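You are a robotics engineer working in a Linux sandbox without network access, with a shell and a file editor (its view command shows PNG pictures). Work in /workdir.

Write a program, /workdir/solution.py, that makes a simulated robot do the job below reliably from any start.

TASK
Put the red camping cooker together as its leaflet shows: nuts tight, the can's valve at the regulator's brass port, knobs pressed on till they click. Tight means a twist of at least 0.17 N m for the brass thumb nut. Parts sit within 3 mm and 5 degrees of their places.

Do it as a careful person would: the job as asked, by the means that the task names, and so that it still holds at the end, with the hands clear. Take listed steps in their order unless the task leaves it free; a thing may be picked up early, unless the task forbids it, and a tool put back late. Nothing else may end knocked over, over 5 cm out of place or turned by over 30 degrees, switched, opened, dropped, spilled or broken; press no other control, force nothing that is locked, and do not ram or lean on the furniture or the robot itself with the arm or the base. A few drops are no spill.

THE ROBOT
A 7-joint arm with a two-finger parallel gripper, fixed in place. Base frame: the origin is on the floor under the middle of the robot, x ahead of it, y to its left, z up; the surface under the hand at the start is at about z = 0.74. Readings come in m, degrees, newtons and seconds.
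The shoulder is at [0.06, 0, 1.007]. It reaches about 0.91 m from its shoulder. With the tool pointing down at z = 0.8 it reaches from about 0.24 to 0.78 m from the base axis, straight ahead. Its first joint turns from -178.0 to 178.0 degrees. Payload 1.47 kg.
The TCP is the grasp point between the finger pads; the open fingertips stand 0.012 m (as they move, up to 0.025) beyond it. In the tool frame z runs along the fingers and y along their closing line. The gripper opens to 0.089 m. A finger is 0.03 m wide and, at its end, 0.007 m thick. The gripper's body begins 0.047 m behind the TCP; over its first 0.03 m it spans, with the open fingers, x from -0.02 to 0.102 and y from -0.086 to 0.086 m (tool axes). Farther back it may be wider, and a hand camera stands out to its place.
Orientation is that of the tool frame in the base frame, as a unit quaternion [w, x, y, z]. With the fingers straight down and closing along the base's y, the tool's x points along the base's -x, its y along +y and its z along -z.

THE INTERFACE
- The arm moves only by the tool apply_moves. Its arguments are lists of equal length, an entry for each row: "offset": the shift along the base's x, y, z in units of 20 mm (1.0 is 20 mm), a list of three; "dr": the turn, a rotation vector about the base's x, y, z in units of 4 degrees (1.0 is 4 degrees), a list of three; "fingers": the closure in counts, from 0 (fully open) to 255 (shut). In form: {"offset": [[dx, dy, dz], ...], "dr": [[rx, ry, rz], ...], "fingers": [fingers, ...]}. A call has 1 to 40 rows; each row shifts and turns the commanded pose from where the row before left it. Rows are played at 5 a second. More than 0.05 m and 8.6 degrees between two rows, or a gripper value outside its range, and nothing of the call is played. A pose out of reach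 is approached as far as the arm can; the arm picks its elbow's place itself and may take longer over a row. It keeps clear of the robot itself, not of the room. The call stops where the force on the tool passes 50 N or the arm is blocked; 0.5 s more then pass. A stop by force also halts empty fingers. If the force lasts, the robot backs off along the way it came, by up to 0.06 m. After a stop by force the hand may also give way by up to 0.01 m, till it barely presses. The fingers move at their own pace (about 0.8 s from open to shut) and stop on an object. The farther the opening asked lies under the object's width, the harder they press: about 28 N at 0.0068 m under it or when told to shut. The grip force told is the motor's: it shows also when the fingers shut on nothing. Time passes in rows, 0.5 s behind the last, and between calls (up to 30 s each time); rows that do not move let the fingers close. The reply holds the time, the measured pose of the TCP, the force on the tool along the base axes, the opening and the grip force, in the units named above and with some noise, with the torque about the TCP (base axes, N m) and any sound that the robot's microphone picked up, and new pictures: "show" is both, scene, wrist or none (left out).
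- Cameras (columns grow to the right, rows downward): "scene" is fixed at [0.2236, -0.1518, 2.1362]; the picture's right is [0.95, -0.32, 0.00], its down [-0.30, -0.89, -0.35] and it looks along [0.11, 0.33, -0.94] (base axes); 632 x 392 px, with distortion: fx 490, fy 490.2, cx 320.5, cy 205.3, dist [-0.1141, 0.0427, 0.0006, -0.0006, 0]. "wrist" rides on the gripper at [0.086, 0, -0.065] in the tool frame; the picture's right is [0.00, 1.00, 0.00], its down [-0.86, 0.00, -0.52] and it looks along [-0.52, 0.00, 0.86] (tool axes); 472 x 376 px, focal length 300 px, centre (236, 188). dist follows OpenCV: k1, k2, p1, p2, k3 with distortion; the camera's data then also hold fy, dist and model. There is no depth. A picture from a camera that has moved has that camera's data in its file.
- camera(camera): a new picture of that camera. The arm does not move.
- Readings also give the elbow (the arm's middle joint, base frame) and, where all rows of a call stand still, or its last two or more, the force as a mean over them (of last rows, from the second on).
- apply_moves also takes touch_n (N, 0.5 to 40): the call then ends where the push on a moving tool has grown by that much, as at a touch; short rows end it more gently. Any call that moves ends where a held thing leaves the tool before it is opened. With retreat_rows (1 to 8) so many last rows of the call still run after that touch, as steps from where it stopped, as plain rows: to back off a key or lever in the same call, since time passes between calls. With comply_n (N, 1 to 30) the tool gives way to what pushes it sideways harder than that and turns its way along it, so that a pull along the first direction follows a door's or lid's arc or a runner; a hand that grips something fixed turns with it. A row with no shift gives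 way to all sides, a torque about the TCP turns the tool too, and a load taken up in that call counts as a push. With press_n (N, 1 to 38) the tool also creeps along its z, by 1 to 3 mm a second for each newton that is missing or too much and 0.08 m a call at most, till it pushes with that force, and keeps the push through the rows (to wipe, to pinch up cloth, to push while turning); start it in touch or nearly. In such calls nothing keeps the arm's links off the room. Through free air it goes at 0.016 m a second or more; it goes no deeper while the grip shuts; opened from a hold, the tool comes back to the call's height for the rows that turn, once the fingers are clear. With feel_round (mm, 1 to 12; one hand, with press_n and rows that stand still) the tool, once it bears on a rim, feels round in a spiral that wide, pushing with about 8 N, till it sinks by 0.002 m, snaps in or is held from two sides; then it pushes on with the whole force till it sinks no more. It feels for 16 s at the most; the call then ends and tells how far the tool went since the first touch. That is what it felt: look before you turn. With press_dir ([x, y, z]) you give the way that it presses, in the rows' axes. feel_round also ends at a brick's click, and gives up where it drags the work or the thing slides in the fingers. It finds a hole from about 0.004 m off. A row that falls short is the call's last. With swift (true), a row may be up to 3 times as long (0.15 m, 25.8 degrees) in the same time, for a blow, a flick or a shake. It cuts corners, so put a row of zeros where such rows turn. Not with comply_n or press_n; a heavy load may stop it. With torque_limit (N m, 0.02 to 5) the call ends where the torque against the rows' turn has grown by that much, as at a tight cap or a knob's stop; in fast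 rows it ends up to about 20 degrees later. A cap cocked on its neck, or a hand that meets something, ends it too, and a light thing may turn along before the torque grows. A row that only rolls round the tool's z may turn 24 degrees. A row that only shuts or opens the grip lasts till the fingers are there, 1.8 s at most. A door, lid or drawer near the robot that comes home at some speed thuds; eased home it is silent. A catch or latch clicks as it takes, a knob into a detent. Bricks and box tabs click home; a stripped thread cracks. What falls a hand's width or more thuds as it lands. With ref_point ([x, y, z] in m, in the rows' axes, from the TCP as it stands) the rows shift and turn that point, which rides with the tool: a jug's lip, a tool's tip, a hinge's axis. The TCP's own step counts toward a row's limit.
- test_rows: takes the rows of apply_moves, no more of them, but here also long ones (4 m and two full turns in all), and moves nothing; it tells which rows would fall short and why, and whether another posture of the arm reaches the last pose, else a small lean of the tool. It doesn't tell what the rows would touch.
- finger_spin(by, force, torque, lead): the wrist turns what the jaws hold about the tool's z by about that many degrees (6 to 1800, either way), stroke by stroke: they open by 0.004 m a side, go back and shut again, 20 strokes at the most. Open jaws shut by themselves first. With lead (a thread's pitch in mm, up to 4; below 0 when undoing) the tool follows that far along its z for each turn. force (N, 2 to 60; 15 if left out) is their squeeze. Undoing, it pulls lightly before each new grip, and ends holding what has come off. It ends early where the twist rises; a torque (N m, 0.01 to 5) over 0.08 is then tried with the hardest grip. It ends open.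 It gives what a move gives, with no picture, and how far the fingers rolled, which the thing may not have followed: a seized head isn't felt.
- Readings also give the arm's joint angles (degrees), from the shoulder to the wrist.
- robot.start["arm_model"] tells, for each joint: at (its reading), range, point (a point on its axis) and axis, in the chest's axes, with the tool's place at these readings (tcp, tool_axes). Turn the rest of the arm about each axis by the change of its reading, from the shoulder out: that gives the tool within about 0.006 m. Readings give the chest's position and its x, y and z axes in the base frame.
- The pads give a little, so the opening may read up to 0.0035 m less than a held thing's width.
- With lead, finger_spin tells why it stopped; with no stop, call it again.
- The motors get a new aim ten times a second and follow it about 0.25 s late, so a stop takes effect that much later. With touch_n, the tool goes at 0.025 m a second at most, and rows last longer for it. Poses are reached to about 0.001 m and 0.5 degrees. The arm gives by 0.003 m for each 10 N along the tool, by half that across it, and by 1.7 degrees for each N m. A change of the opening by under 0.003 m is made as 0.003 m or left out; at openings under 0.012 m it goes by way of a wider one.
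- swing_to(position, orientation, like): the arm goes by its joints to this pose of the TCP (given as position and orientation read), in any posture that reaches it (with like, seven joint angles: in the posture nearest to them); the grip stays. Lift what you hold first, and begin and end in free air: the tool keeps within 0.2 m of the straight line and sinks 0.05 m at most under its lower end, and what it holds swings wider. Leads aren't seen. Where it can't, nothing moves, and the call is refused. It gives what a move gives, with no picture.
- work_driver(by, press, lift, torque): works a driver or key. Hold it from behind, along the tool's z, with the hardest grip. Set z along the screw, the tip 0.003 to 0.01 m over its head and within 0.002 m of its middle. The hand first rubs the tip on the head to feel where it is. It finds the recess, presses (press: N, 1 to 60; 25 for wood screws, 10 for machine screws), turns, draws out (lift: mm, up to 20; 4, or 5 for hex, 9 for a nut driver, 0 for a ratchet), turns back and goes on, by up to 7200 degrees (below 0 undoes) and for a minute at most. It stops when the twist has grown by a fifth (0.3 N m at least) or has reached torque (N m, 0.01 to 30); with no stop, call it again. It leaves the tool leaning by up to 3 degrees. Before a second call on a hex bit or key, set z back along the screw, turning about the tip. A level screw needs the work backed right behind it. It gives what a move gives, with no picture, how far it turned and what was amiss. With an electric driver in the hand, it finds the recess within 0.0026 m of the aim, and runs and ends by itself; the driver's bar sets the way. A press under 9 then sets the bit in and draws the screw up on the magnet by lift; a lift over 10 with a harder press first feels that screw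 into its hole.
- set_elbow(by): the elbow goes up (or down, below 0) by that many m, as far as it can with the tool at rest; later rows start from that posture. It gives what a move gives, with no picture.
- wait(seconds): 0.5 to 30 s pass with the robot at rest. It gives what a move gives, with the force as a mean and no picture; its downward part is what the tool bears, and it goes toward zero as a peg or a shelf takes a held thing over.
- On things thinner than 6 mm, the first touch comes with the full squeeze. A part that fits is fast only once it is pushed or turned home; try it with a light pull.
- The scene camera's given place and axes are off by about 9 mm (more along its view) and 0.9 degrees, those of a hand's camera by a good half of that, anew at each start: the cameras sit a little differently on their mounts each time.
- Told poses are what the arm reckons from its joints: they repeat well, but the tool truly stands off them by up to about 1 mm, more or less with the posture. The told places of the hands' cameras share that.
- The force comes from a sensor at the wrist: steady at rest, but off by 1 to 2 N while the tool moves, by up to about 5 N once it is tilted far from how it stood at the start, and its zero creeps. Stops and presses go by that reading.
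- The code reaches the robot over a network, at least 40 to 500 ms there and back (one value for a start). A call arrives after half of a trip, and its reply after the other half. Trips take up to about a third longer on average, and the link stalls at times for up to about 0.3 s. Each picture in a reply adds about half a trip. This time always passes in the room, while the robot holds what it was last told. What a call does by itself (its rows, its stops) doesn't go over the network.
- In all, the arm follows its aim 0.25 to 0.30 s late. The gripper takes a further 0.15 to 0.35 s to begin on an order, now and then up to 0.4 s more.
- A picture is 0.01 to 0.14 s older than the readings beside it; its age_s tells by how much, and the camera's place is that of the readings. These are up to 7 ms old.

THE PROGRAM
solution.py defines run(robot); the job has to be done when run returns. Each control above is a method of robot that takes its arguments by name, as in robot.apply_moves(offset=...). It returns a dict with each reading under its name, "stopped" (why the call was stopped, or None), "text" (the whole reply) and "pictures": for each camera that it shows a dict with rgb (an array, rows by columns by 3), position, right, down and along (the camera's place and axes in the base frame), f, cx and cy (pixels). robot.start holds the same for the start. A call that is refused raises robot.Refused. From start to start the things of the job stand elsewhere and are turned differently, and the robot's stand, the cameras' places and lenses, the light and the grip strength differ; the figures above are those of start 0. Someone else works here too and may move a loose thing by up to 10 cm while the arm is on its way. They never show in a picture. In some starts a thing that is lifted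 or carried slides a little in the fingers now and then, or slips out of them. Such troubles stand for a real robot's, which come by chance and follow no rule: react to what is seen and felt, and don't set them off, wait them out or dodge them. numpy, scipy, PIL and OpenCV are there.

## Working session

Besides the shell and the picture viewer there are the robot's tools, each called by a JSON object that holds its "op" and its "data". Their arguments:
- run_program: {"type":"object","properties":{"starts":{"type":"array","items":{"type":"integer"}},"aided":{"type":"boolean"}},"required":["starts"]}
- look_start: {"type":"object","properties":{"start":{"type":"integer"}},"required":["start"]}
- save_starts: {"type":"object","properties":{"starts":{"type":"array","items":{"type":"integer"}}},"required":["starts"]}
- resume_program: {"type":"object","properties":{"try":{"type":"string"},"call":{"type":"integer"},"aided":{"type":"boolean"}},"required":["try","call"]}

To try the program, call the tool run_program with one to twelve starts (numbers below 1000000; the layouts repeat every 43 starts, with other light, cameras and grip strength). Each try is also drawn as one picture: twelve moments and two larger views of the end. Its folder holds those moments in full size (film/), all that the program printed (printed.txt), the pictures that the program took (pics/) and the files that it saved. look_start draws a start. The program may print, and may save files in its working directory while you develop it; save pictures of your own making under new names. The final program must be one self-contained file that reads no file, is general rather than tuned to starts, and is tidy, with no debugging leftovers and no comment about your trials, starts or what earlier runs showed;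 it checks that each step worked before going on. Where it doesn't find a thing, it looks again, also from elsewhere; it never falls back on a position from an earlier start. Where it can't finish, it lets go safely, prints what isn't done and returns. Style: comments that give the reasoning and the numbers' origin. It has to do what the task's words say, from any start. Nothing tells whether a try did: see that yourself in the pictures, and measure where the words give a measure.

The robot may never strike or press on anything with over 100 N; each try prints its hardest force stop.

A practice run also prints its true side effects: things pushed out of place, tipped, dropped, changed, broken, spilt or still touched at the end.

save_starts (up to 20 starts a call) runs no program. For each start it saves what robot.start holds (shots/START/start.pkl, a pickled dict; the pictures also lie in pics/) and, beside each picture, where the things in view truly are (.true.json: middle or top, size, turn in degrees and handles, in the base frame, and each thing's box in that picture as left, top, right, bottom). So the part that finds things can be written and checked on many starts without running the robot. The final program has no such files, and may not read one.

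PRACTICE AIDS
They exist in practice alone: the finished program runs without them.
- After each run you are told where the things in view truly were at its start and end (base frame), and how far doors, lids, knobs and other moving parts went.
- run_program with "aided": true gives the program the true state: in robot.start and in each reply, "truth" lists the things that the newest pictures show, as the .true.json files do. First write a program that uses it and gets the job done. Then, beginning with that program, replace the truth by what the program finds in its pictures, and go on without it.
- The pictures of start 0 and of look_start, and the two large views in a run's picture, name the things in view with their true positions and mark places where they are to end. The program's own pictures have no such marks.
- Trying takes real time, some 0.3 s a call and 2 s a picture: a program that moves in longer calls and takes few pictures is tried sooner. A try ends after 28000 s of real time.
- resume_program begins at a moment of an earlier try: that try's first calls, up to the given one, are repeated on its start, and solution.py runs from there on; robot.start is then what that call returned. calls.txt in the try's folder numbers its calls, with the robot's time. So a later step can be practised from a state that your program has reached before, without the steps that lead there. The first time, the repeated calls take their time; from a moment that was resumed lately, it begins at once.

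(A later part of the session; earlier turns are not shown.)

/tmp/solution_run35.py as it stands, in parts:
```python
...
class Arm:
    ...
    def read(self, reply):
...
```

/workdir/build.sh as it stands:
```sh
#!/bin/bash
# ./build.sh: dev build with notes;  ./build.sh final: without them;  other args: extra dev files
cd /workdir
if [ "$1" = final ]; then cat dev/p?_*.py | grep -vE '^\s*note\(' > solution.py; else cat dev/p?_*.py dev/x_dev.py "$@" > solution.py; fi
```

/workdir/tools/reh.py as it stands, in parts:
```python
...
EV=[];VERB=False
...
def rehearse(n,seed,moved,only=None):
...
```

{"op": "run_program", "data": {"starts": [47,48,49,51,52,53], "aided": true}}

```text
start 47: the program ran to its end; ended at 804 s after 524 calls; force stops 0; side effects: camp ring is still touched; picture: runs/036_start47/film.png
truly, at the start (base frame, m): red camping cooker middle [0.505, -0.07, 0.784], turned -90.0 degrees; burner body middle [0.757, 0.193, 0.767], turned -25.0 degrees; brass flame ring middle [0.325, 0.035, 0.749], turned 115.0 degrees; black burner top middle [0.322, -0.178, 0.748], turned -103.0 degrees; steel drip plate middle [0.391, 0.243, 0.748], turned -106.0 degrees; wind guard ring middle [0.628, 0.154, 0.754], turned 66.0 degrees; black pan arm middle [0.327, -0.267, 0.774], turned -91.0 degrees; black pan arm middle [0.369, -0.268, 0.774], turned -91.0 degrees; black pan arm middle [0.411, -0.269, 0.774], turned -91.0 degrees; black pan arm middle [0.453, -0.27, 0.774], turned -91.0 degrees; gas regulator middle [0.299, -0.362, 0.767], turned -132.0 degrees; slim butane can middle [0.509, -0.399, 0.771], turned -88.0 degrees; red bay cover middle [0.599, -0.298, 0.753], turned -90.0 degrees; brass thumb nut middle [0.247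, -0.121, 0.751], turned 92.0 degrees; black gas knob middle [0.402, -0.353, 0.75], turned 2.0 degrees; orange spark button middle [0.399, -0.405, 0.748], turned -137.0 degrees
truly, at the end (base frame, m): red camping cooker middle [0.505, -0.07, 0.784], turned -90.0 degrees; burner body middle [0.522, -0.026, 0.797], turned -12.0 degrees; brass flame ring middle [0.359, 0.06, 0.885], turned 106.0 degrees; black burner top middle [0.322, -0.178, 0.748], turned -103.0 degrees; steel drip plate middle [0.522, -0.025, 0.824], turned -90.0 degrees; wind guard ring middle [0.628, 0.154, 0.754], turned 66.0 degrees; black pan arm middle [0.327, -0.267, 0.774], turned -91.0 degrees; black pan arm middle [0.369, -0.268, 0.774], turned -91.0 degrees; black pan arm middle [0.411, -0.269, 0.774], turned -91.0 degrees; black pan arm middle [0.453, -0.27, 0.774], turned -91.0 degrees; gas regulator middle [0.299, -0.362, 0.767], turned -132.0 degrees; slim butane can middle [0.509, -0.399, 0.771], turned -88.0 degrees; red bay cover middle [0.599, -0.298, 0.753], turned -90.0 degrees; brass thumb nut middle [0.522, -0.098, 0.836], turned 88.0 degrees; brass thumb nut middle [0.522, 0.048, 0.836], turned 121.0 degrees; black gas knob middle [0.402, -0.353, 0.75], turned 2.0 degrees
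failed: ['ring']

start 48: the program ran to its end; ended at 1815 s after 1076 calls; force stops 0; side effects: camp regulator on the floor; camp lever is still touched; picture: runs/036_start48/film.png
truly, at the start (base frame, m): red camping cooker middle [0.518, 0.375, 0.784], turned -35.0 degrees; burner body middle [0.441, 0.615, 0.767], turned -178.0 degrees; brass flame ring middle [0.279, 0.305, 0.749], turned -47.0 degrees; black burner top middle [0.364, 0.215, 0.748], turned 70.0 degrees; steel drip plate middle [0.239, 0.481, 0.748], turned -43.0 degrees; wind guard ring middle [0.345, 0.687, 0.754], turned 18.0 degrees; black pan arm middle [0.508, 0.058, 0.774], turned -50.0 degrees; black pan arm middle [0.54, 0.086, 0.774], turned -50.0 degrees; black pan arm middle [0.572, 0.113, 0.774], turned -50.0 degrees; black pan arm middle [0.604, 0.14, 0.774], turned -50.0 degrees; gas regulator middle [0.559, -0.018, 0.767], turned -135.0 degrees; slim butane can middle [0.835, 0.119, 0.771], turned -48.0 degrees; red bay cover middle [0.764, 0.21, 0.753], turned -54.0 degrees; brass thumb nut middle [0.449, 0.18, 0.751], turned 101.0 degrees; brass thumb nut middle [0.386, 0.145, 0.751], turned 48.0 degrees; black gas knob middle [0.677, 0.034, 0.75], turned -61.0 degrees
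truly, at the end (base frame, m): red camping cooker middle [0.518, 0.376, 0.784], turned -35.0 degrees; burner body middle [0.4, 0.694, 0.761], turned 164.0 degrees; brass flame ring middle [0.489, 0.416, 0.779], turned -3.0 degrees; black burner top middle [0.511, 0.398, 0.8], turned 43.0 degrees; steel drip plate middle [0.492, 0.414, 0.824], turned -35.0 degrees; wind guard ring middle [0.492, 0.415, 0.833], turned 73.0 degrees; black pan arm middle [0.551, 0.424, 0.841], turned 9.0 degrees; black pan arm middle [0.482, 0.474, 0.841], turned 99.0 degrees; black pan arm middle [0.569, 0.114, 0.763], turned -49.0 degrees; black pan arm middle [0.427, 0.404, 0.841], turned -170.0 degrees; red bay cover middle [0.611, 0.334, 0.822], turned -35.0 degrees; brass thumb nut middle [0.55, 0.373, 0.836], turned -127.0 degrees; brass thumb nut middle [0.431, 0.458, 0.836], turned 97.0 degrees; black gas knob middle [0.677, 0.034, 0.75], turned -61.0 degrees; orange spark button middle [0.381, 0.355, 0.825], turned 166.0 degrees; blue lock knob middle [0.476, 0.284, 0.97], turned -27.0 degrees
failed: ['body', 'ring', 'top', 'arm', 'arm', 'arm', 'regulator', 'knob']

start 49: the program ran to its end; ended at 2126 s after 1347 calls; force stops 0; side effects: camp regulator on the floor; picture: runs/036_start49/film.png
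truly, at the start (base frame, m): red camping cooker middle [0.548, 0.372, 0.784], turned -43.0 degrees; burner body middle [0.662, 0.503, 0.767], turned -61.0 degrees; brass flame ring middle [0.471, 0.571, 0.749], turned 42.0 degrees; black burner top middle [0.332, 0.282, 0.748], turned 47.0 degrees; steel drip plate middle [0.246, 0.492, 0.748], turned 53.0 degrees; wind guard ring middle [0.362, 0.631, 0.754], turned 109.0 degrees; black pan arm middle [0.577, 0.11, 0.774], turned -48.0 degrees; black pan arm middle [0.608, 0.138, 0.774], turned -48.0 degrees; black pan arm middle [0.639, 0.166, 0.774], turned -48.0 degrees; black pan arm middle [0.671, 0.194, 0.774], turned -48.0 degrees; gas regulator middle [0.655, 0.011, 0.767], turned -21.0 degrees; slim butane can middle [0.82, 0.137, 0.771], turned -56.0 degrees; red bay cover middle [0.786, 0.277, 0.753], turned -40.0 degrees; brass thumb nut middle [0.433, 0.253, 0.751], turned -7.0 degrees; brass thumb nut middle [0.492, 0.175, 0.751], turned -158.0 degrees; black gas knob middle [0.692, 0.081, 0.75], turned -53.0 degrees
truly, at the end (base frame, m): red camping cooker middle [0.548, 0.372, 0.784], turned -43.0 degrees; burner body middle [0.698, 0.49, 0.761], turned -85.0 degrees; black burner top middle [0.526, 0.414, 0.798], turned 77.0 degrees; steel drip plate middle [0.528, 0.415, 0.824], turned -43.0 degrees; wind guard ring middle [0.528, 0.416, 0.833], turned 53.0 degrees; black pan arm middle [0.593, 0.418, 0.841], turned 2.0 degrees; black pan arm middle [0.605, 0.139, 0.763], turned -49.0 degrees; black pan arm middle [0.525, 0.481, 0.841], turned 92.0 degrees; black pan arm middle [0.463, 0.413, 0.841], turned -177.0 degrees; red bay cover middle [0.635, 0.319, 0.822], turned -43.0 degrees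; brass thumb nut middle [0.58, 0.365, 0.836], turned 21.0 degrees; brass thumb nut middle [0.473, 0.465, 0.836], turned -131.0 degrees; black gas knob middle [0.305, 0.46, 0.75], turned -10.0 degrees; orange spark button middle [0.753, -0.027, 0.75], turned -141.0 degrees; blue lock knob middle [0.497, 0.288, 0.828], turned 53.0 degrees
failed: ['body', 'ring', 'top', 'arm', 'regulator', 'button', 'knob']

start 51: the program ran to its end; ended at 2766 s after 1458 calls; force stops 0; side effects: none; picture: runs/036_start51/film.png
truly, at the start (base frame, m): red camping cooker middle [0.491, 0.305, 0.784], turned -46.0 degrees; burner body middle [0.442, 0.559, 0.767], turned 154.0 degrees; brass flame ring middle [0.254, 0.264, 0.749], turned 52.0 degrees; black burner top middle [0.329, 0.175, 0.748], turned -45.0 degrees; steel drip plate middle [0.189, 0.441, 0.748], turned -44.0 degrees; wind guard ring middle [0.361, 0.678, 0.754], turned 120.0 degrees; black pan arm middle [0.48, 0.012, 0.774], turned -44.0 degrees; black pan arm middle [0.51, 0.042, 0.774], turned -44.0 degrees; black pan arm middle [0.539, 0.072, 0.774], turned -44.0 degrees; black pan arm middle [0.568, 0.102, 0.774], turned -44.0 degrees; gas regulator middle [0.606, -0.071, 0.767], turned 36.0 degrees; slim butane can middle [0.723, 0.068, 0.771], turned -44.0 degrees; red bay cover middle [0.675, 0.188, 0.753], turned -46.0 degrees; brass thumb nut middle [0.39, 0.092, 0.751], turned -144.0 degrees; brass thumb nut middle [0.463, 0.093, 0.751], turned -71.0 degrees; black gas knob middle [0.565, -0.033, 0.75], turned -43.0 degrees
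truly, at the end (base frame, m): 
failed: ['nut', 'arm', 'arm', 'arm', 'arm', 'regulator', 'knob']

start 52: the program ran to its end; ended at 3080 s after 1556 calls; force stops 0; side effects: camp nut on the floor; picture: runs/036_start52/film.png
truly, at the start (base frame, m): red camping cooker middle [0.564, 0.32, 0.784], turned 48.0 degrees; burner body middle [0.473, 0.507, 0.767], turned -38.0 degrees; brass flame ring middle [0.312, 0.278, 0.749], turned -67.0 degrees; black burner top middle [0.382, 0.193, 0.748], turned -60.0 degrees; steel drip plate middle [0.231, 0.413, 0.748], turned -54.0 degrees; wind guard ring middle [0.391, 0.663, 0.754], turned -33.0 degrees; black pan arm middle [0.56, 0.044, 0.774], turned -48.0 degrees; black pan arm middle [0.591, 0.072, 0.774], turned -48.0 degrees; black pan arm middle [0.623, 0.1, 0.774], turned -48.0 degrees; black pan arm middle [0.654, 0.128, 0.774], turned -48.0 degrees; gas regulator middle [0.593, -0.046, 0.767], turned 40.0 degrees; slim butane can middle [0.888, 0.13, 0.771], turned -56.0 degrees; red bay cover middle [0.773, 0.218, 0.753], turned -46.0 degrees; brass thumb nut middle [0.466, 0.134, 0.751], turned -47.0 degrees; brass thumb nut middle [0.401, 0.121, 0.751], turned -150.0 degrees; black gas knob middle [0.69, 0.015, 0.75], turned 132.0 degrees
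truly, at the end (base frame, m): red camping cooker middle [0.564, 0.32, 0.784], turned 48.0 degrees; burner body middle [0.515, 0.511, 0.761], turned -34.0 degrees; brass flame ring middle [0.524, 0.297, 0.779], turned -61.0 degrees; steel drip plate middle [0.521, 0.298, 0.824], turned -132.0 degrees; wind guard ring middle [0.522, 0.297, 0.833], turned 30.0 degrees; black pan arm middle [0.518, 0.358, 0.841], turned 93.0 degrees; black pan arm middle [0.456, 0.295, 0.841], turned -177.0 degrees; black pan arm middle [0.221, 0.439, 0.762], turned -33.0 degrees; black pan arm middle [0.524, 0.233, 0.841], turned -87.0 degrees; red bay cover middle [0.615, 0.407, 0.822], turned -132.0 degrees; brass thumb nut middle [0.57, 0.352, 0.836], turned -56.0 degrees; black gas knob middle [0.702, 0.33, 0.826], turned 71.0 degrees; orange spark button middle [0.435, 0.128, 0.748], turned -170.0 degrees; blue lock knob middle [0.386, 0.444, 0.752], turned 47.0 degrees; cooker leaflet middle [0.719, 0.571, 0.873], turned -46.0 degrees; pan arm holder middle [0.61, 0.085, 0.752], turned -48.0 degrees
failed: ['body', 'nut', 'ring', 'top', 'arm', 'arm', 'button', 'knob']

start 53: the program ran to its end; ended at 684 s after 435 calls; force stops 0; side effects: camp ring is still touched; picture: runs/036_start53/film.png
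truly, at the start (base frame, m): red camping cooker middle [0.49, 0.0, 0.784], turned -3.0 degrees; burner body middle [0.663, 0.182, 0.767], turned -105.0 degrees; brass flame ring middle [0.282, 0.129, 0.749], turned 98.0 degrees; black burner top middle [0.279, 0.02, 0.748], turned 53.0 degrees; steel drip plate middle [0.404, 0.317, 0.748], turned 133.0 degrees; wind guard ring middle [0.659, 0.365, 0.754], turned 67.0 degrees; black pan arm middle [0.322, -0.182, 0.774], turned -90.0 degrees; black pan arm middle [0.364, -0.182, 0.774], turned -90.0 degrees; black pan arm middle [0.406, -0.182, 0.774], turned -90.0 degrees; black pan arm middle [0.448, -0.182, 0.774], turned -90.0 degrees; gas regulator middle [0.317, -0.26, 0.767], turned -156.0 degrees; slim butane can middle [0.555, -0.295, 0.771], turned -90.0 degrees; red bay cover middle [0.599, -0.198, 0.753], turned -90.0 degrees; brass thumb nut middle [0.304, -0.092, 0.751], turned -19.0 degrees; brass thumb nut middle [0.261, -0.144, 0.751], turned 22.0 degrees; black gas knob middle [0.433, -0.325, 0.75], turned 4.0 degrees
truly, at the end (base frame, m): red camping cooker middle [0.49, 0.0, 0.784], turned -3.0 degrees; burner body middle [0.446, 0.019, 0.797], turned 160.0 degrees; brass flame ring middle [0.319, 0.117, 0.929], turned 97.0 degrees; black burner top middle [0.279, 0.02, 0.748], turned 53.0 degrees; steel drip plate middle [0.446, 0.02, 0.824], turned 177.0 degrees; wind guard ring middle [0.659, 0.365, 0.754], turned 67.0 degrees; black pan arm middle [0.322, -0.182, 0.774], turned -90.0 degrees; black pan arm middle [0.364, -0.182, 0.774], turned -90.0 degrees; black pan arm middle [0.406, -0.182, 0.774], turned -90.0 degrees; black pan arm middle [0.448, -0.182, 0.774], turned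 -90.0 degrees; gas regulator middle [0.317, -0.26, 0.767], turned -156.0 degrees; slim butane can middle [0.555, -0.295, 0.771], turned -90.0 degrees; red bay cover middle [0.599, -0.198, 0.753], turned -90.0 degrees; brass thumb nut middle [0.519, 0.016, 0.836], turned -75.0 degrees; brass thumb nut middle [0.373, 0.023, 0.836], turned 124.0 degrees; black gas knob middle [0.433, -0.325, 0.75], turned 4.0 degrees
failed: ['ring']
```

```bash
cd /workdir; for s in 47 53 48; do echo "== $s"; awk '/TESTDROP/{p=1} p' runs/036_start$s/notes.txt | grep -E "TESTDROP|TROUBLE|FAILED|  found|sits" | grep -v "TEST DROP" | sed -E 's/ +/ /g; s/-0\. /0. /g; s/; the commanded.*//; s/(brass|black|gas|slim|red) //g' | cut -c1-112 | awk '!/ sits /{print} / sits /{print $1, "OK", $3, $4}' | head -70; done
```

```text
== 47
 t=110 TESTDROP burner body 33 6.36
 found burner body [752.4 187.6 755.5] m=0.54 T[ 0.5 -0.5 -1.5] tilt76/75
 t=200 TROUBLE the arm found no clear way to a pose
t=304 OK burner body
t=344 OK steel drip
 t=364 TESTDROP thumb nut 33 6.85
 found thumb nut [364.7 -88.3 762. ] m=0.71 
 t=642 TESTDROP thumb nut 75 -7.08
 found thumb nut [388.4 134.7 752.2] m=0.61 T[0. 0.2 -0.2] tilt90/90
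 t=751 TESTDROP flame ring 110 4.67
 found flame ring [359.8 60.9 740. ] m=0.83 T[ 0.2 0.1 -0.6] tilt0/0
 t=792 TROUBLE the arm found no clear way to a pose
 t=797 TROUBLE the arm found no clear way to a pose
 t=800 TROUBLE the arm found no clear way to a pose
 t=802 TROUBLE the arm found no clear way to a pose
 t=803 TROUBLE the arm found no clear way to a pose
 t=803 FAILED flame ring the arm found no clear way to a pose
== 53
 t=111 TESTDROP burner body 40 -8.85
 found burner body [639.2 198.1 755.5] m=0.62 T[-0.1 0.8 -1.5] tilt76/75
 t=153 TROUBLE the arm found no clear way to a pose
t=250 OK burner body
t=311 OK steel drip
 t=338 TESTDROP thumb nut 110 0.97
 found thumb nut [ 275.9 -106.7 752.2] m=0.52 T[-0.1 0.6 -0.2] tilt90/90
 t=489 TESTDROP thumb nut 33 -6.16
 found thumb nut [253.5 206.5 752.2] m=0.55 T[ 0.3 1. -0.2] tilt90/90
 t=601 TESTDROP flame ring 75 -4.32
 found flame ring [319.7 116.9 740. ] m=0.81 T[ 0.3 1.1 -0.6] tilt0/0
 t=640 TROUBLE the arm found no clear way to a pose
 t=644 TROUBLE the arm found no clear way to a pose
 t=655 TROUBLE the arm found no clear way to a pose
 t=666 TROUBLE the arm found no clear way to a pose
 t=675 TROUBLE the arm found no clear way to a pose
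 t=675 FAILED flame ring the arm found no clear way to a pose
== 48
 t=132 TESTDROP burner body 110 0.26
 found burner body [395.8 665.3 755.5] m=0.54 T[-0.1 1.9 -1.5] tilt76/75
 t=164 TROUBLE there is no room to take the burner body and put it in its place
 t=164 FAILED burner body there is no room to take the burner body and put it in its place
t=215 OK steel drip
 t=239 TESTDROP thumb nut 33 -11.48
 found thumb nut [413.3 152.4 762. ] m=0.78 T[-0.3 0.6 0. ] tilt180/180
 t=466 TESTDROP thumb nut 75 6.62
 found thumb nut [278.8 464.5 740. ] m=0.84 T[0.2 0.5 0. ] tilt0/0
 t=553 TESTDROP flame ring 33 -11.45
 found flame ring [280.9 285.9 740. ] m=0.89 T[ 0.1 0.1 -0.6] tilt0/0
t=621 OK flame ring
t=629 OK flame ring
t=635 OK flame ring
 t=635 TROUBLE the flame ring does not sit right
 found flame ring [333.7 556.3 759.2] m=0.14 T[ 157.3 -141.3 29.4] tilt0/180
 t=664 TROUBLE the flame ring was not found
 t=664 FAILED flame ring the flame ring was not found
 t=691 TESTDROP burner top 27 -5.73
 found burner top [327.3 190.3 740. ] m=0.86 T[0.7 0.7 0.5] tilt0/0
t=758 OK burner top
t=765 OK burner top
t=771 OK burner top
 t=771 TROUBLE the burner top does not sit right
 found burner top [330.3 560.7 755. ] m=0.04 T[ 180.7 -162.7 53.5] tilt93/180
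 t=798 TROUBLE the burner top was not found
 t=798 FAILED burner top the burner top was not found
t=846 OK wind guard
 t=873 TESTDROP pan arm 27 -3.11
 found pan arm [296.9 113. 742. ] m=0.37 T[182.6 -56.4 33. ] tilt14/90
 found pan arm holder [557.4 96.1 740. ] m=0.82 
t=948 OK pan arm
t=955 OK pan arm
t=962 OK pan arm
 t=962 TROUBLE the pan arm does not sit right
 found pan arm [709. 250.3 752. ] m=0.31 T[-117.5 -119.4 0. ] tilt0/0
 found pan arm holder [585.8 528.7 740. ] m=-0.09 
 t=990 TROUBLE the pan arm was not found
 t=990 FAILED pan arm the pan arm was not found
 t=1021 TESTDROP pan arm 75 -0.52
 found pan arm [409.4 2. 742. ] m=0.32 T[123. 59.5 33. ] tilt14/90
 found pan arm holder [557.7 95.3 740. ] m=0.78 
t=1099 OK pan arm
t=1107 OK pan arm
t=1112 OK pan arm
 t=1112 TROUBLE the pan arm does not sit right
 found pan arm [433.6 684. 740. ] m=0.19 T[ 55.5 -196.3 79. ] tilt23/0
 found pan arm holder [603.8 524.2 740. ] m=-0.13 
 t=1143 TROUBLE the pan arm was not found
 t=1143 FAILED pan arm the pan arm was not found
 t=1174 TESTDROP pan arm 40 -3.28
 found pan arm [485.5 -72.3 742. ] m=0.38 T[ 80.3 160.7 21. ] tilt51/90
 found pan arm holder [558.3 94.9 740. ] m=0.84 
t=1253 OK pan arm
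 t=1259 TROUBLE the pan arm was not found
 t=1259 FAILED pan arm the pan arm was not found
 t=1283 TESTDROP regulator 40 -2.33
 found regulator [369.6 -44.8 757. ] m=0.20 T[-690.2 -566.7 -740. ] tilt90/90
 t=1313 TROUBLE the regulator was not found
 t=1313 FAILED regulator the regulator was not found
 t=1345 TESTDROP butane can 33 2.08
 found butane can [837.8 121.7 746. ] m=0.76 T[ 0.2 0.3 -0.3] tilt90/0
t=1462 OK butane can
t=1470 OK butane can
t=1476 OK butane can
t=1520 OK bay cover
 t=1543 TESTDROP orange spark button 33 -7.63
 found orange spark button [616.8 -7.8 740. ] m=0.91 
t=1637 OK orange spark
 t=1662 TESTDROP blue lock knob 40 6.84
```

```bash
cd /workdir && cat > tools/drops.sh <<'E'
#!/bin/bash
# drops.sh RUN START [pattern]: what followed each deliberate drop
awk '/TESTDROP/{p=1} p' /workdir/runs/$(printf %03d $1)_start$2/notes.txt | grep -E "TESTDROP|TROUBLE|FAILED|  found|DROPPED" | grep -vE "TEST DROP|holder" | sed -E 's/ +/ /g; s/-0\. /0. /g; s/; the commanded.*//; s/(brass|black|gas|slim|red|the|thumb|spark|lock) //g; s/ and put it in its place//; s/(found [a-z ]*) \[[^]]*\]/\1/' | grep -E "${3:-.}" | grep -v FAILED.*not.found | cut -c1-90 | tr '\n' '|' | sed 's/| t=[0-9]* TESTDROP/\n*/g; s/t=[0-9]* TROUBLE/!/g'; echo
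E
chmod +x tools/drops.sh; for s in 49 51 52; do echo "== $s"; tools/drops.sh 36 $s | cut -c1-420; done; echo == 48;  tools/drops.sh 36 48 | tail -2 | cut -c1-420
```

```text
== 49
 t=113 TESTDROP burner body 40 9.80| t=115 DROPPED burner body [668. 510.8 791.6] T[ 33.3 -17.5 -57.3] tilt76/10| found burner body m=0.59 T[ 0.5 0. -1.5] tilt76/75| ! there is no room to take burner body| t=135 FAILED burner body there is no room to take burner body
* nut 33 -6.28| t=206 DROPPED nut [426.6 258.9 783.3] T[ 17.1 19.1 -43.3] tilt180/6| found nut m=0.81 T[ 0.6 0.4 0. ] tilt180/180
* nut 33 9.49| t=400 DROPPED nut [287.7 446.2 783.4] T[-30.7 -28.6 -42.3] tilt90/10| found nut m=0.56 T[-0.5 0.2 -0.2] tilt90/90
* flame ring 75 5.65| t=513 DROPPED flame ring [477.1 569.1 826.8] T[ 22.9 12.7 -87.4] tilt0/6| found flame ring m=0.79 T[-0.8 0. -0.6] tilt0/0| ! flame ring does not sit right| found flame ring m=0.51 T[-130.7 176.2 13. ] tilt0/90| ! there is no room to take flame ring| t=609 FAILED flame ring there is no room to take flame ring
* burner top 27 11.58| t=640 DROPPED burner top [338.8 281.8 778. ] T[ -6.7 -6.1 -37.3] tilt0/12| found burner top m=0.87 T[ 0.6 -0.4 0.5] tilt0/0| ! burner top does not sit right| found burner top m=0.14 T[ 126.7 -166.3 30. ] tilt0/90| ! burner top was not found
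* pan arm 27 -3.69| t=796 DROPPED pan arm [585.5 101.3 789.3] T[ -0.1 -0.8 -39.2] tilt8/4| found pan arm m=0.32 T[145. 28.1 31. ] tilt8/90
* pan arm 75 2.84| t=888 DROPPED pan arm [619.7 125.2 838.1] T[ 30.4 28.6 -85.4] tilt0/3| found pan arm m=0.34 T[146.6 84.7 21. ] tilt51/90
* pan arm 40 3.47| t=979 DROPPED pan arm [678.2 183.9 802. ] T[ 1.4 -0.3 -50.9] tilt0/3| found pan arm m=0.28 T[ 5.6 -64. 32. ] tilt0/90| ! pan arm was not found
* regulator 75 -10.05| t=1072 DROPPED regulator [655.8 -7.2 826.1] T[-315.3 591.1 -834.3] tilt90/10| found regulator m=0.36 T[-447.5 414.3 -737. ] tilt90/90| ! regulator was not found
* butane can 27 2.30| t=1126 DROPPED butane can [821.7 137.4 780.7] T[ 2.2 0.2 -35. ] tilt90/2| found butane can m=0.79 T[ 0.4 0.4 -0.4] tilt90/0
* orange button 75 4.49| t=1247 DROPPED orange button [717.4 11.7 825.2] | found orange button m=0.64 | ! there is no room to take orange button| t=1270 FAILED orange button there is no room to take orange button
* blue knob 110 12.89| t=1305 DROPPED blue knob [777.7 13.1 795.3] | found blue knob m=0.83 | ! arm found no clear way to a pose
* knob 27 -3.86| t=1463 DROPPED knob [690.6 66.7 776.8] T[-10.3 4.4 -30.8] tilt90/4| found knob m=0.64 T[ 1.4 -1.7 -0.7] tilt90/90| ! knob does not go into its place| ! knob does not go into its place| ! knob does not go into its place| ! knob does not go into its place| ! knob does not go into its place| t=2106 FAILED knob knob does not go into its place|
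== 51
 t=137 TESTDROP burner body 27 12.19| t=139 DROPPED burner body [443.8 567.7 778. ] T[ 14. 28.2 -43.5] tilt76/12| found burner body m=0.49 T[-0.2 1.1 -1.5] tilt76/75| found burner body m=0.51 T[ 0. -0.2 -1.5] tilt76/75
* nut 75 10.27| t=431 DROPPED nut [395.5 93.2 825.3] | found nut m=0.72 | ! arm found no clear way to a pose| ! nut did not come up| found nut m=0.80 T[-0.8 -0.2 0. ] tilt180/180| ! arm found no clear way to a pose| ! arm found no clear way to a pose| ! arm found no clear way to a pose| ! a swing was stopped: held thing left tool| t=845 FAILED nut a swing was stopped: held thing left tool| t=846 DROPPED junk [269.3 3
* flame ring 27 2.64| t=881 DROPPED flame ring [248.1 276.1 776.7] | found flame ring m=0.81 
* burner top 27 -11.42| t=972 DROPPED burner top [327.7 174.5 777.4] | found burner top m=0.79 
* pan arm 40 1.36| t=1118 DROPPED pan arm [491.9 1.1 802.6] | found pan arm m=0.29 | ! there is no room to take pan arm| t=1139 FAILED pan arm there is no room to take pan arm| ! there is no room to take pan arm| t=1152 FAILED pan arm there is no room to take pan arm| ! there is no room to take pan arm| t=1162 FAILED pan arm there is no room to take pan arm| ! there is no room to take pan arm| t=1172 FAILED pan arm t
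* regulator 40 -7.59| t=1210 DROPPED regulator [616.9 -72.3 790. ] | found regulator m=0.57 | ! arm found no clear way to a pose| ! regulator did not come up| found regulator m=0.65 | ! arm found no clear way to a pose| ! arm found no clear way to a pose| ! arm found no clear way to a pose| t=1526 FAILED regulator arm found no clear way to a pose
* butane can 40 -1.43| t=1586 DROPPED butane can [721.5 66.6 794.9] | found butane can m=0.77 
* orange button 27 -3.27| t=1731 DROPPED orange button [866.5 146.6 776.5] | found orange button m=0.83 
* blue knob 40 10.64| t=1854 DROPPED blue knob [772.6 16.5 794. ] | found blue knob m=0.79 | ! a swing was stopped: held thing left tool| t=1926 DROPPED blue knob [643.2 108.3 897. ] | found blue knob m=0.68 | ! blue knob does not go into its place| ! blue knob does not go into its place| ! blue knob does not go into its place| ! blue knob does not go into its place| t=2576 FAILED blue knob blue knob does not go into
* knob 40 -10.72| t=2629 DROPPED knob [551.4 -32.3 790.2] | found knob m=0.60 |
== 52
 t=144 TESTDROP burner body 27 8.49| t=146 DROPPED burner body [488.9 518.5 777.7] T[ 28.8 -4.8 -43.5] tilt76/8| found burner body m=0.59 T[-0.8 1. -1.5] tilt76/75| ! there is no room to take burner body| t=172 FAILED burner body there is no room to take burner body
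* nut 110 11.58| t=263 DROPPED nut [462.1 128. 860.1] T[ -61.6 -9.2 -119.9] tilt0/12| found nut m=0.10 T[-260.2 -47.3 0. ] tilt0/180| ! nut was not found
* nut 27 -5.36| t=330 DROPPED nut [408. 116.4 778. ] | found nut m=0.77 
* flame ring 40 -9.94| t=581 DROPPED flame ring [303.8 279.3 790.3] T[-41. 2.5 -50.8] tilt0/10| found flame ring m=0.87 T[-0.5 0.7 -0.6] tilt0/0| ! flame ring does not sit right| found flame ring m=0.25 T[-74.7 138.1 13. ] tilt0/90| ! flame ring was not found
* burner top 75 9.49| t=734 DROPPED burner top [371.3 191.7 825.8] T[-12.4 -4.1 -85.2] tilt0/9| found burner top m=0.84 T[-0.1 0.7 0.5] tilt0/0| ! burner top does not sit right| found burner top m=0.10 T[-111. 81.2 -8. ] tilt0/90| ! burner top was not found
* pan arm 27 1.47| t=933 DROPPED pan arm [570.4 31.4 788.6] T[ -1.6 2.8 -35.3] tilt12/1| found pan arm m=0.34 T[92.2 90.1 1. ] tilt12/0
* pan arm 75 -0.56| t=1050 DROPPED pan arm [600.8 59.8 837.4] T[ -0.2 -0.6 -85.1] tilt0/1| found pan arm m=0.38 T[ 46.5 -44.5 32. ] tilt0/90
* pan arm 33 1.05| t=1172 DROPPED pan arm [633. 87.3 795.9] T[ 2.6 -3.1 -36.7] tilt13/1| found pan arm m=0.35 T[113.3 163.9 39. ] tilt13/90| ! pan arm does not sit right| found pan arm m=0.32 T[ 57.4 -111.6 67. ] tilt0/0| ! pan arm does not sit right| found pan arm m=0.78 T[-0.5 0.5 0. ] tilt90/90| ! pan arm does not go into its place| ! pan arm does not go into its place| ! pan arm does not go into its place| t=1842
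* pan arm 110 2.78| t=1904 DROPPED pan arm [299.8 389. 860.6] T[ -91.8 60.3 -119.8] tilt180/3| found pan arm m=0.31 T[ 12.3 210.7 20. ] tilt180/90| ! pan arm was not found
* regulator 40 -12.00| t=1973 DROPPED regulator [596.8 -35.4 791.5] T[-84.2 36.2 -63.4] tilt90/12| found regulator m=0.62 T[ 0. 0.9 0. ] tilt90/90
* butane can 110 -1.41| t=2204 DROPPED butane can [886.7 128.6 865.8] T[ -3.2 12. -120.1] tilt90/1| found butane can m=0.75 T[-0.5 0.5 -0.4] tilt90/0| ! butane can has moved away| found butane can m=0.75 T[-0.7 0.3 -0.4] tilt90/0| ! arm found no clear way to a pose| ! arm found no clear way to a pose| ! arm found no clear way to a pose| ! orange button is not where it was| found orange button m=0.87 | ! arm found no 
* blue knob 27 -6.67| t=2576 DROPPED blue knob [744.2 82.7 776.6] | found blue knob m=0.59 | ! arm found no clear way to a pose| ! arm found no clear way to a pose| ! arm found no clear way to a pose| ! arm found no clear way to a pose| ! arm found no clear way to a pose| t=2862 FAILED blue knob arm found no clear way to a pose
* knob 27 10.48| t=2915 DROPPED knob [695.8 14. 776.5] T[ 25. 32. -30.3] tilt90/10| found knob m=0.74 T[-0.2 -0.2 -0.7] tilt90/90|
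== 48
* orange button 33 -7.63| t=1545 DROPPED orange button [633.8 -7.3 782.9] | found orange button m=0.91 
* blue knob 40 6.84| t=1664 DROPPED blue knob [760.1 47.4 789.9] | found blue knob m=0.76 | ! arm found no clear way to a pose| ! arm found no clear way to a pose| ! arm found no clear way to a pose| ! arm found no clear way to a pose| ! arm found no clear way to a pose| t=1804 FAILED blue knob arm found no clear way to a pose|
```

```bash
cd /workdir && export OMP_NUM_THREADS=1; ./build.sh; cat > /tmp/d2.py <<'E'
__name__='x'
exec(open('/tmp/d.py').read().split('TRIES=1')[0])
TRIES=1
rehearse(42,3,True);print(EV)
E
python /tmp/d2.py | cut -c1-300 | head -12; grep -B6 -A1 "no clear way" runs/036_start47/notes.txt | sed -n 10,22p | cut -c1-160;  grep -B6 -A1 "no clear way" runs/035_start68/notes.txt | cut -c1-160
```

```text
NOWAY there is no clear way for the arm sw -30 held None from [  9. -52. 196.] 0 to [-100. -222.   80.] 20 m [2.] clear [np.float64(30.0), np.float64(7.4)] [-16.   4.   0. 117.   0.  59. -83.] [  20.  -29.  -30.  173.  -60.   24. -104.]
    75 [([-16.0, 4.0, 0.0, 117.0, 0.0, 59.0, -83.0], np.float64(30.0)), ([22.0, -30.0, -30.0, 170.0, -54.0, 28.0, -109.0], np.float64(6.3))]
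       [np.float64(30.0), np.float64(6.3), np.float64(0.7)]
    150 [([-16.0, 4.0, 0.0, 117.0, 0.0, 59.0, -83.0], np.float64(30.0)), ([30.0, -34.0, -30.0, 158.0, -42.0, 42.0, -118.0], np.float64(30.0))]
       [np.float64(30.0), np.float64(30.0), np.float64(2.7)]
NOWAY there is no clear way for the arm sw 0 held brass flame ring from [-100. -222.   80.] 20 to [-47. -49. 147.] 20 m [51.] clear [np.float64(9.4), np.float64(21.1)] [  -5.  -27.    0.  176.  -35.   15. -121.] [ -9.  21.   0. 101.  -0.  78.  -1.]
    75 [([-2.0, -31.0, 0.0, 173.0, -25.0, 23.0, -129.0], np.float64(0.3)), ([-9.0, 21.0, 0.0, 101.0, -0.0, 78.0, -1.0], np.float64(21.1))]
       [np.float64(0.3), np.float64(2.4), np.float64(21.1)]
    150 [([0.0, -32.0, 0.0, 159.0, -17.0, 37.0, -136.0], np.float64(30.0)), ([-9.0, 19.0, 0.0, 98.0, -0.0, 83.0, -1.0], np.float64(30.0))]
       [np.float64(0.6), np.float64(30.0), np.float64(21.1)]
NOWAY there is no clear way for the arm sw 30 held brass flame ring from [-100. -222.   80.] 20 to [-47. -49. 147.] 20 m [51.] clear [np.float64(9.4), np.float64(21.1)] [  -5.  -27.    0.  176.  -35.   15. -121.] [-35.  24.  30. 101. -11.  79.   7.]
    75 [([-2.0, -31.0, 0.0, 173.0, -25.0, 23.0, -129.0], np.float64(0.3)), ([-35.0, 24.0, 30.0, 101.0, -11.0, 79.0, 7.0], np.float64(21.1))]
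  found brass flame ring [359.8  60.9 740. ] m=0.83 T[ 0.2  0.1 -0.6] tilt0/0
  t=766 way brass flame ring 20 20 2.86 2.76 False
  [110] t=783 refit brass flame ring d=[ 0.3 -0.3 -0.1 -0.  -0.  -0. ] f=0.94 gap=65.2 T[-0.   0.4 -0.5] tilt0/0
  [111] t=788 refit brass flame ring d=[-0.1  0.1  0.  -0.  -0.   0. ] f=0.96 gap=65.2 T[ 0.1  0.3 -0.5] tilt0/0
  [112] t=788 refit brass flame ring d=[ 0.1 -0.  -0.  -0.  -0.  -0. ] f=0.95 gap=65.2 T[ 0.   0.3 -0.5] tilt0/0
  [113] t=790 held brass flame ring d=[-0.1 -0.6 -0.   0.3 -0.1  0. ] f=0.00 gap=52.1 T[ 0.2 -0.1  0.5] tilt0/0
  t=792 TROUBLE the arm found no clear way to a pose
  t=797 TROUBLE the arm found no clear way to a pose
  t=800 TROUBLE the arm found no clear way to a pose
  t=802 TROUBLE the arm found no clear way to a pose
  t=803 TROUBLE the arm found no clear way to a pose
  t=803 FAILED brass flame ring the arm found no clear way to a pose
t=804 cpu 81.901864002
  t=772 sits black burner top [ 0.4  0.5  0.1  0.2  0.1 -0. ] 0.78
  t=772 way wind guard ring 20 20 2.37 1.19 False
  [61] t=784 refit wind guard ring d=[ 1.   0.9  0.5  0.  -0.   0. ] f=0.80 gap=18.3 T[-0.3 -0.7 -0.5] tilt0/0
  [62] t=789 refit wind guard ring d=[-0.2  0.2  0.   0.  -0.   0. ] f=0.70 gap=18.3 T[-0.1 -0.9 -0.5] tilt0/0
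  [63] t=789 refit wind guard ring d=[ 0.1 -0.5  0.3  0.  -0.   0. ] f=0.79 gap=18.3 T[-0.2 -0.5 -0.9] tilt0/0
  [64] t=792 held wind guard ring d=[-0.6  0.5  0.2 -0.   0.1 -0.1] f=0.00 gap=4.5 T[-1.6  4.  -1. ] tilt0/0
  t=800 TROUBLE the arm found no clear way to a pose
  [65] t=807 held wind guard ring d=[-0.4 -0.5 -3.7  3.2  2.  -2.7] f=0.29 gap=4.5 T[-2.4  4.4  1. ] tilt3/4
```

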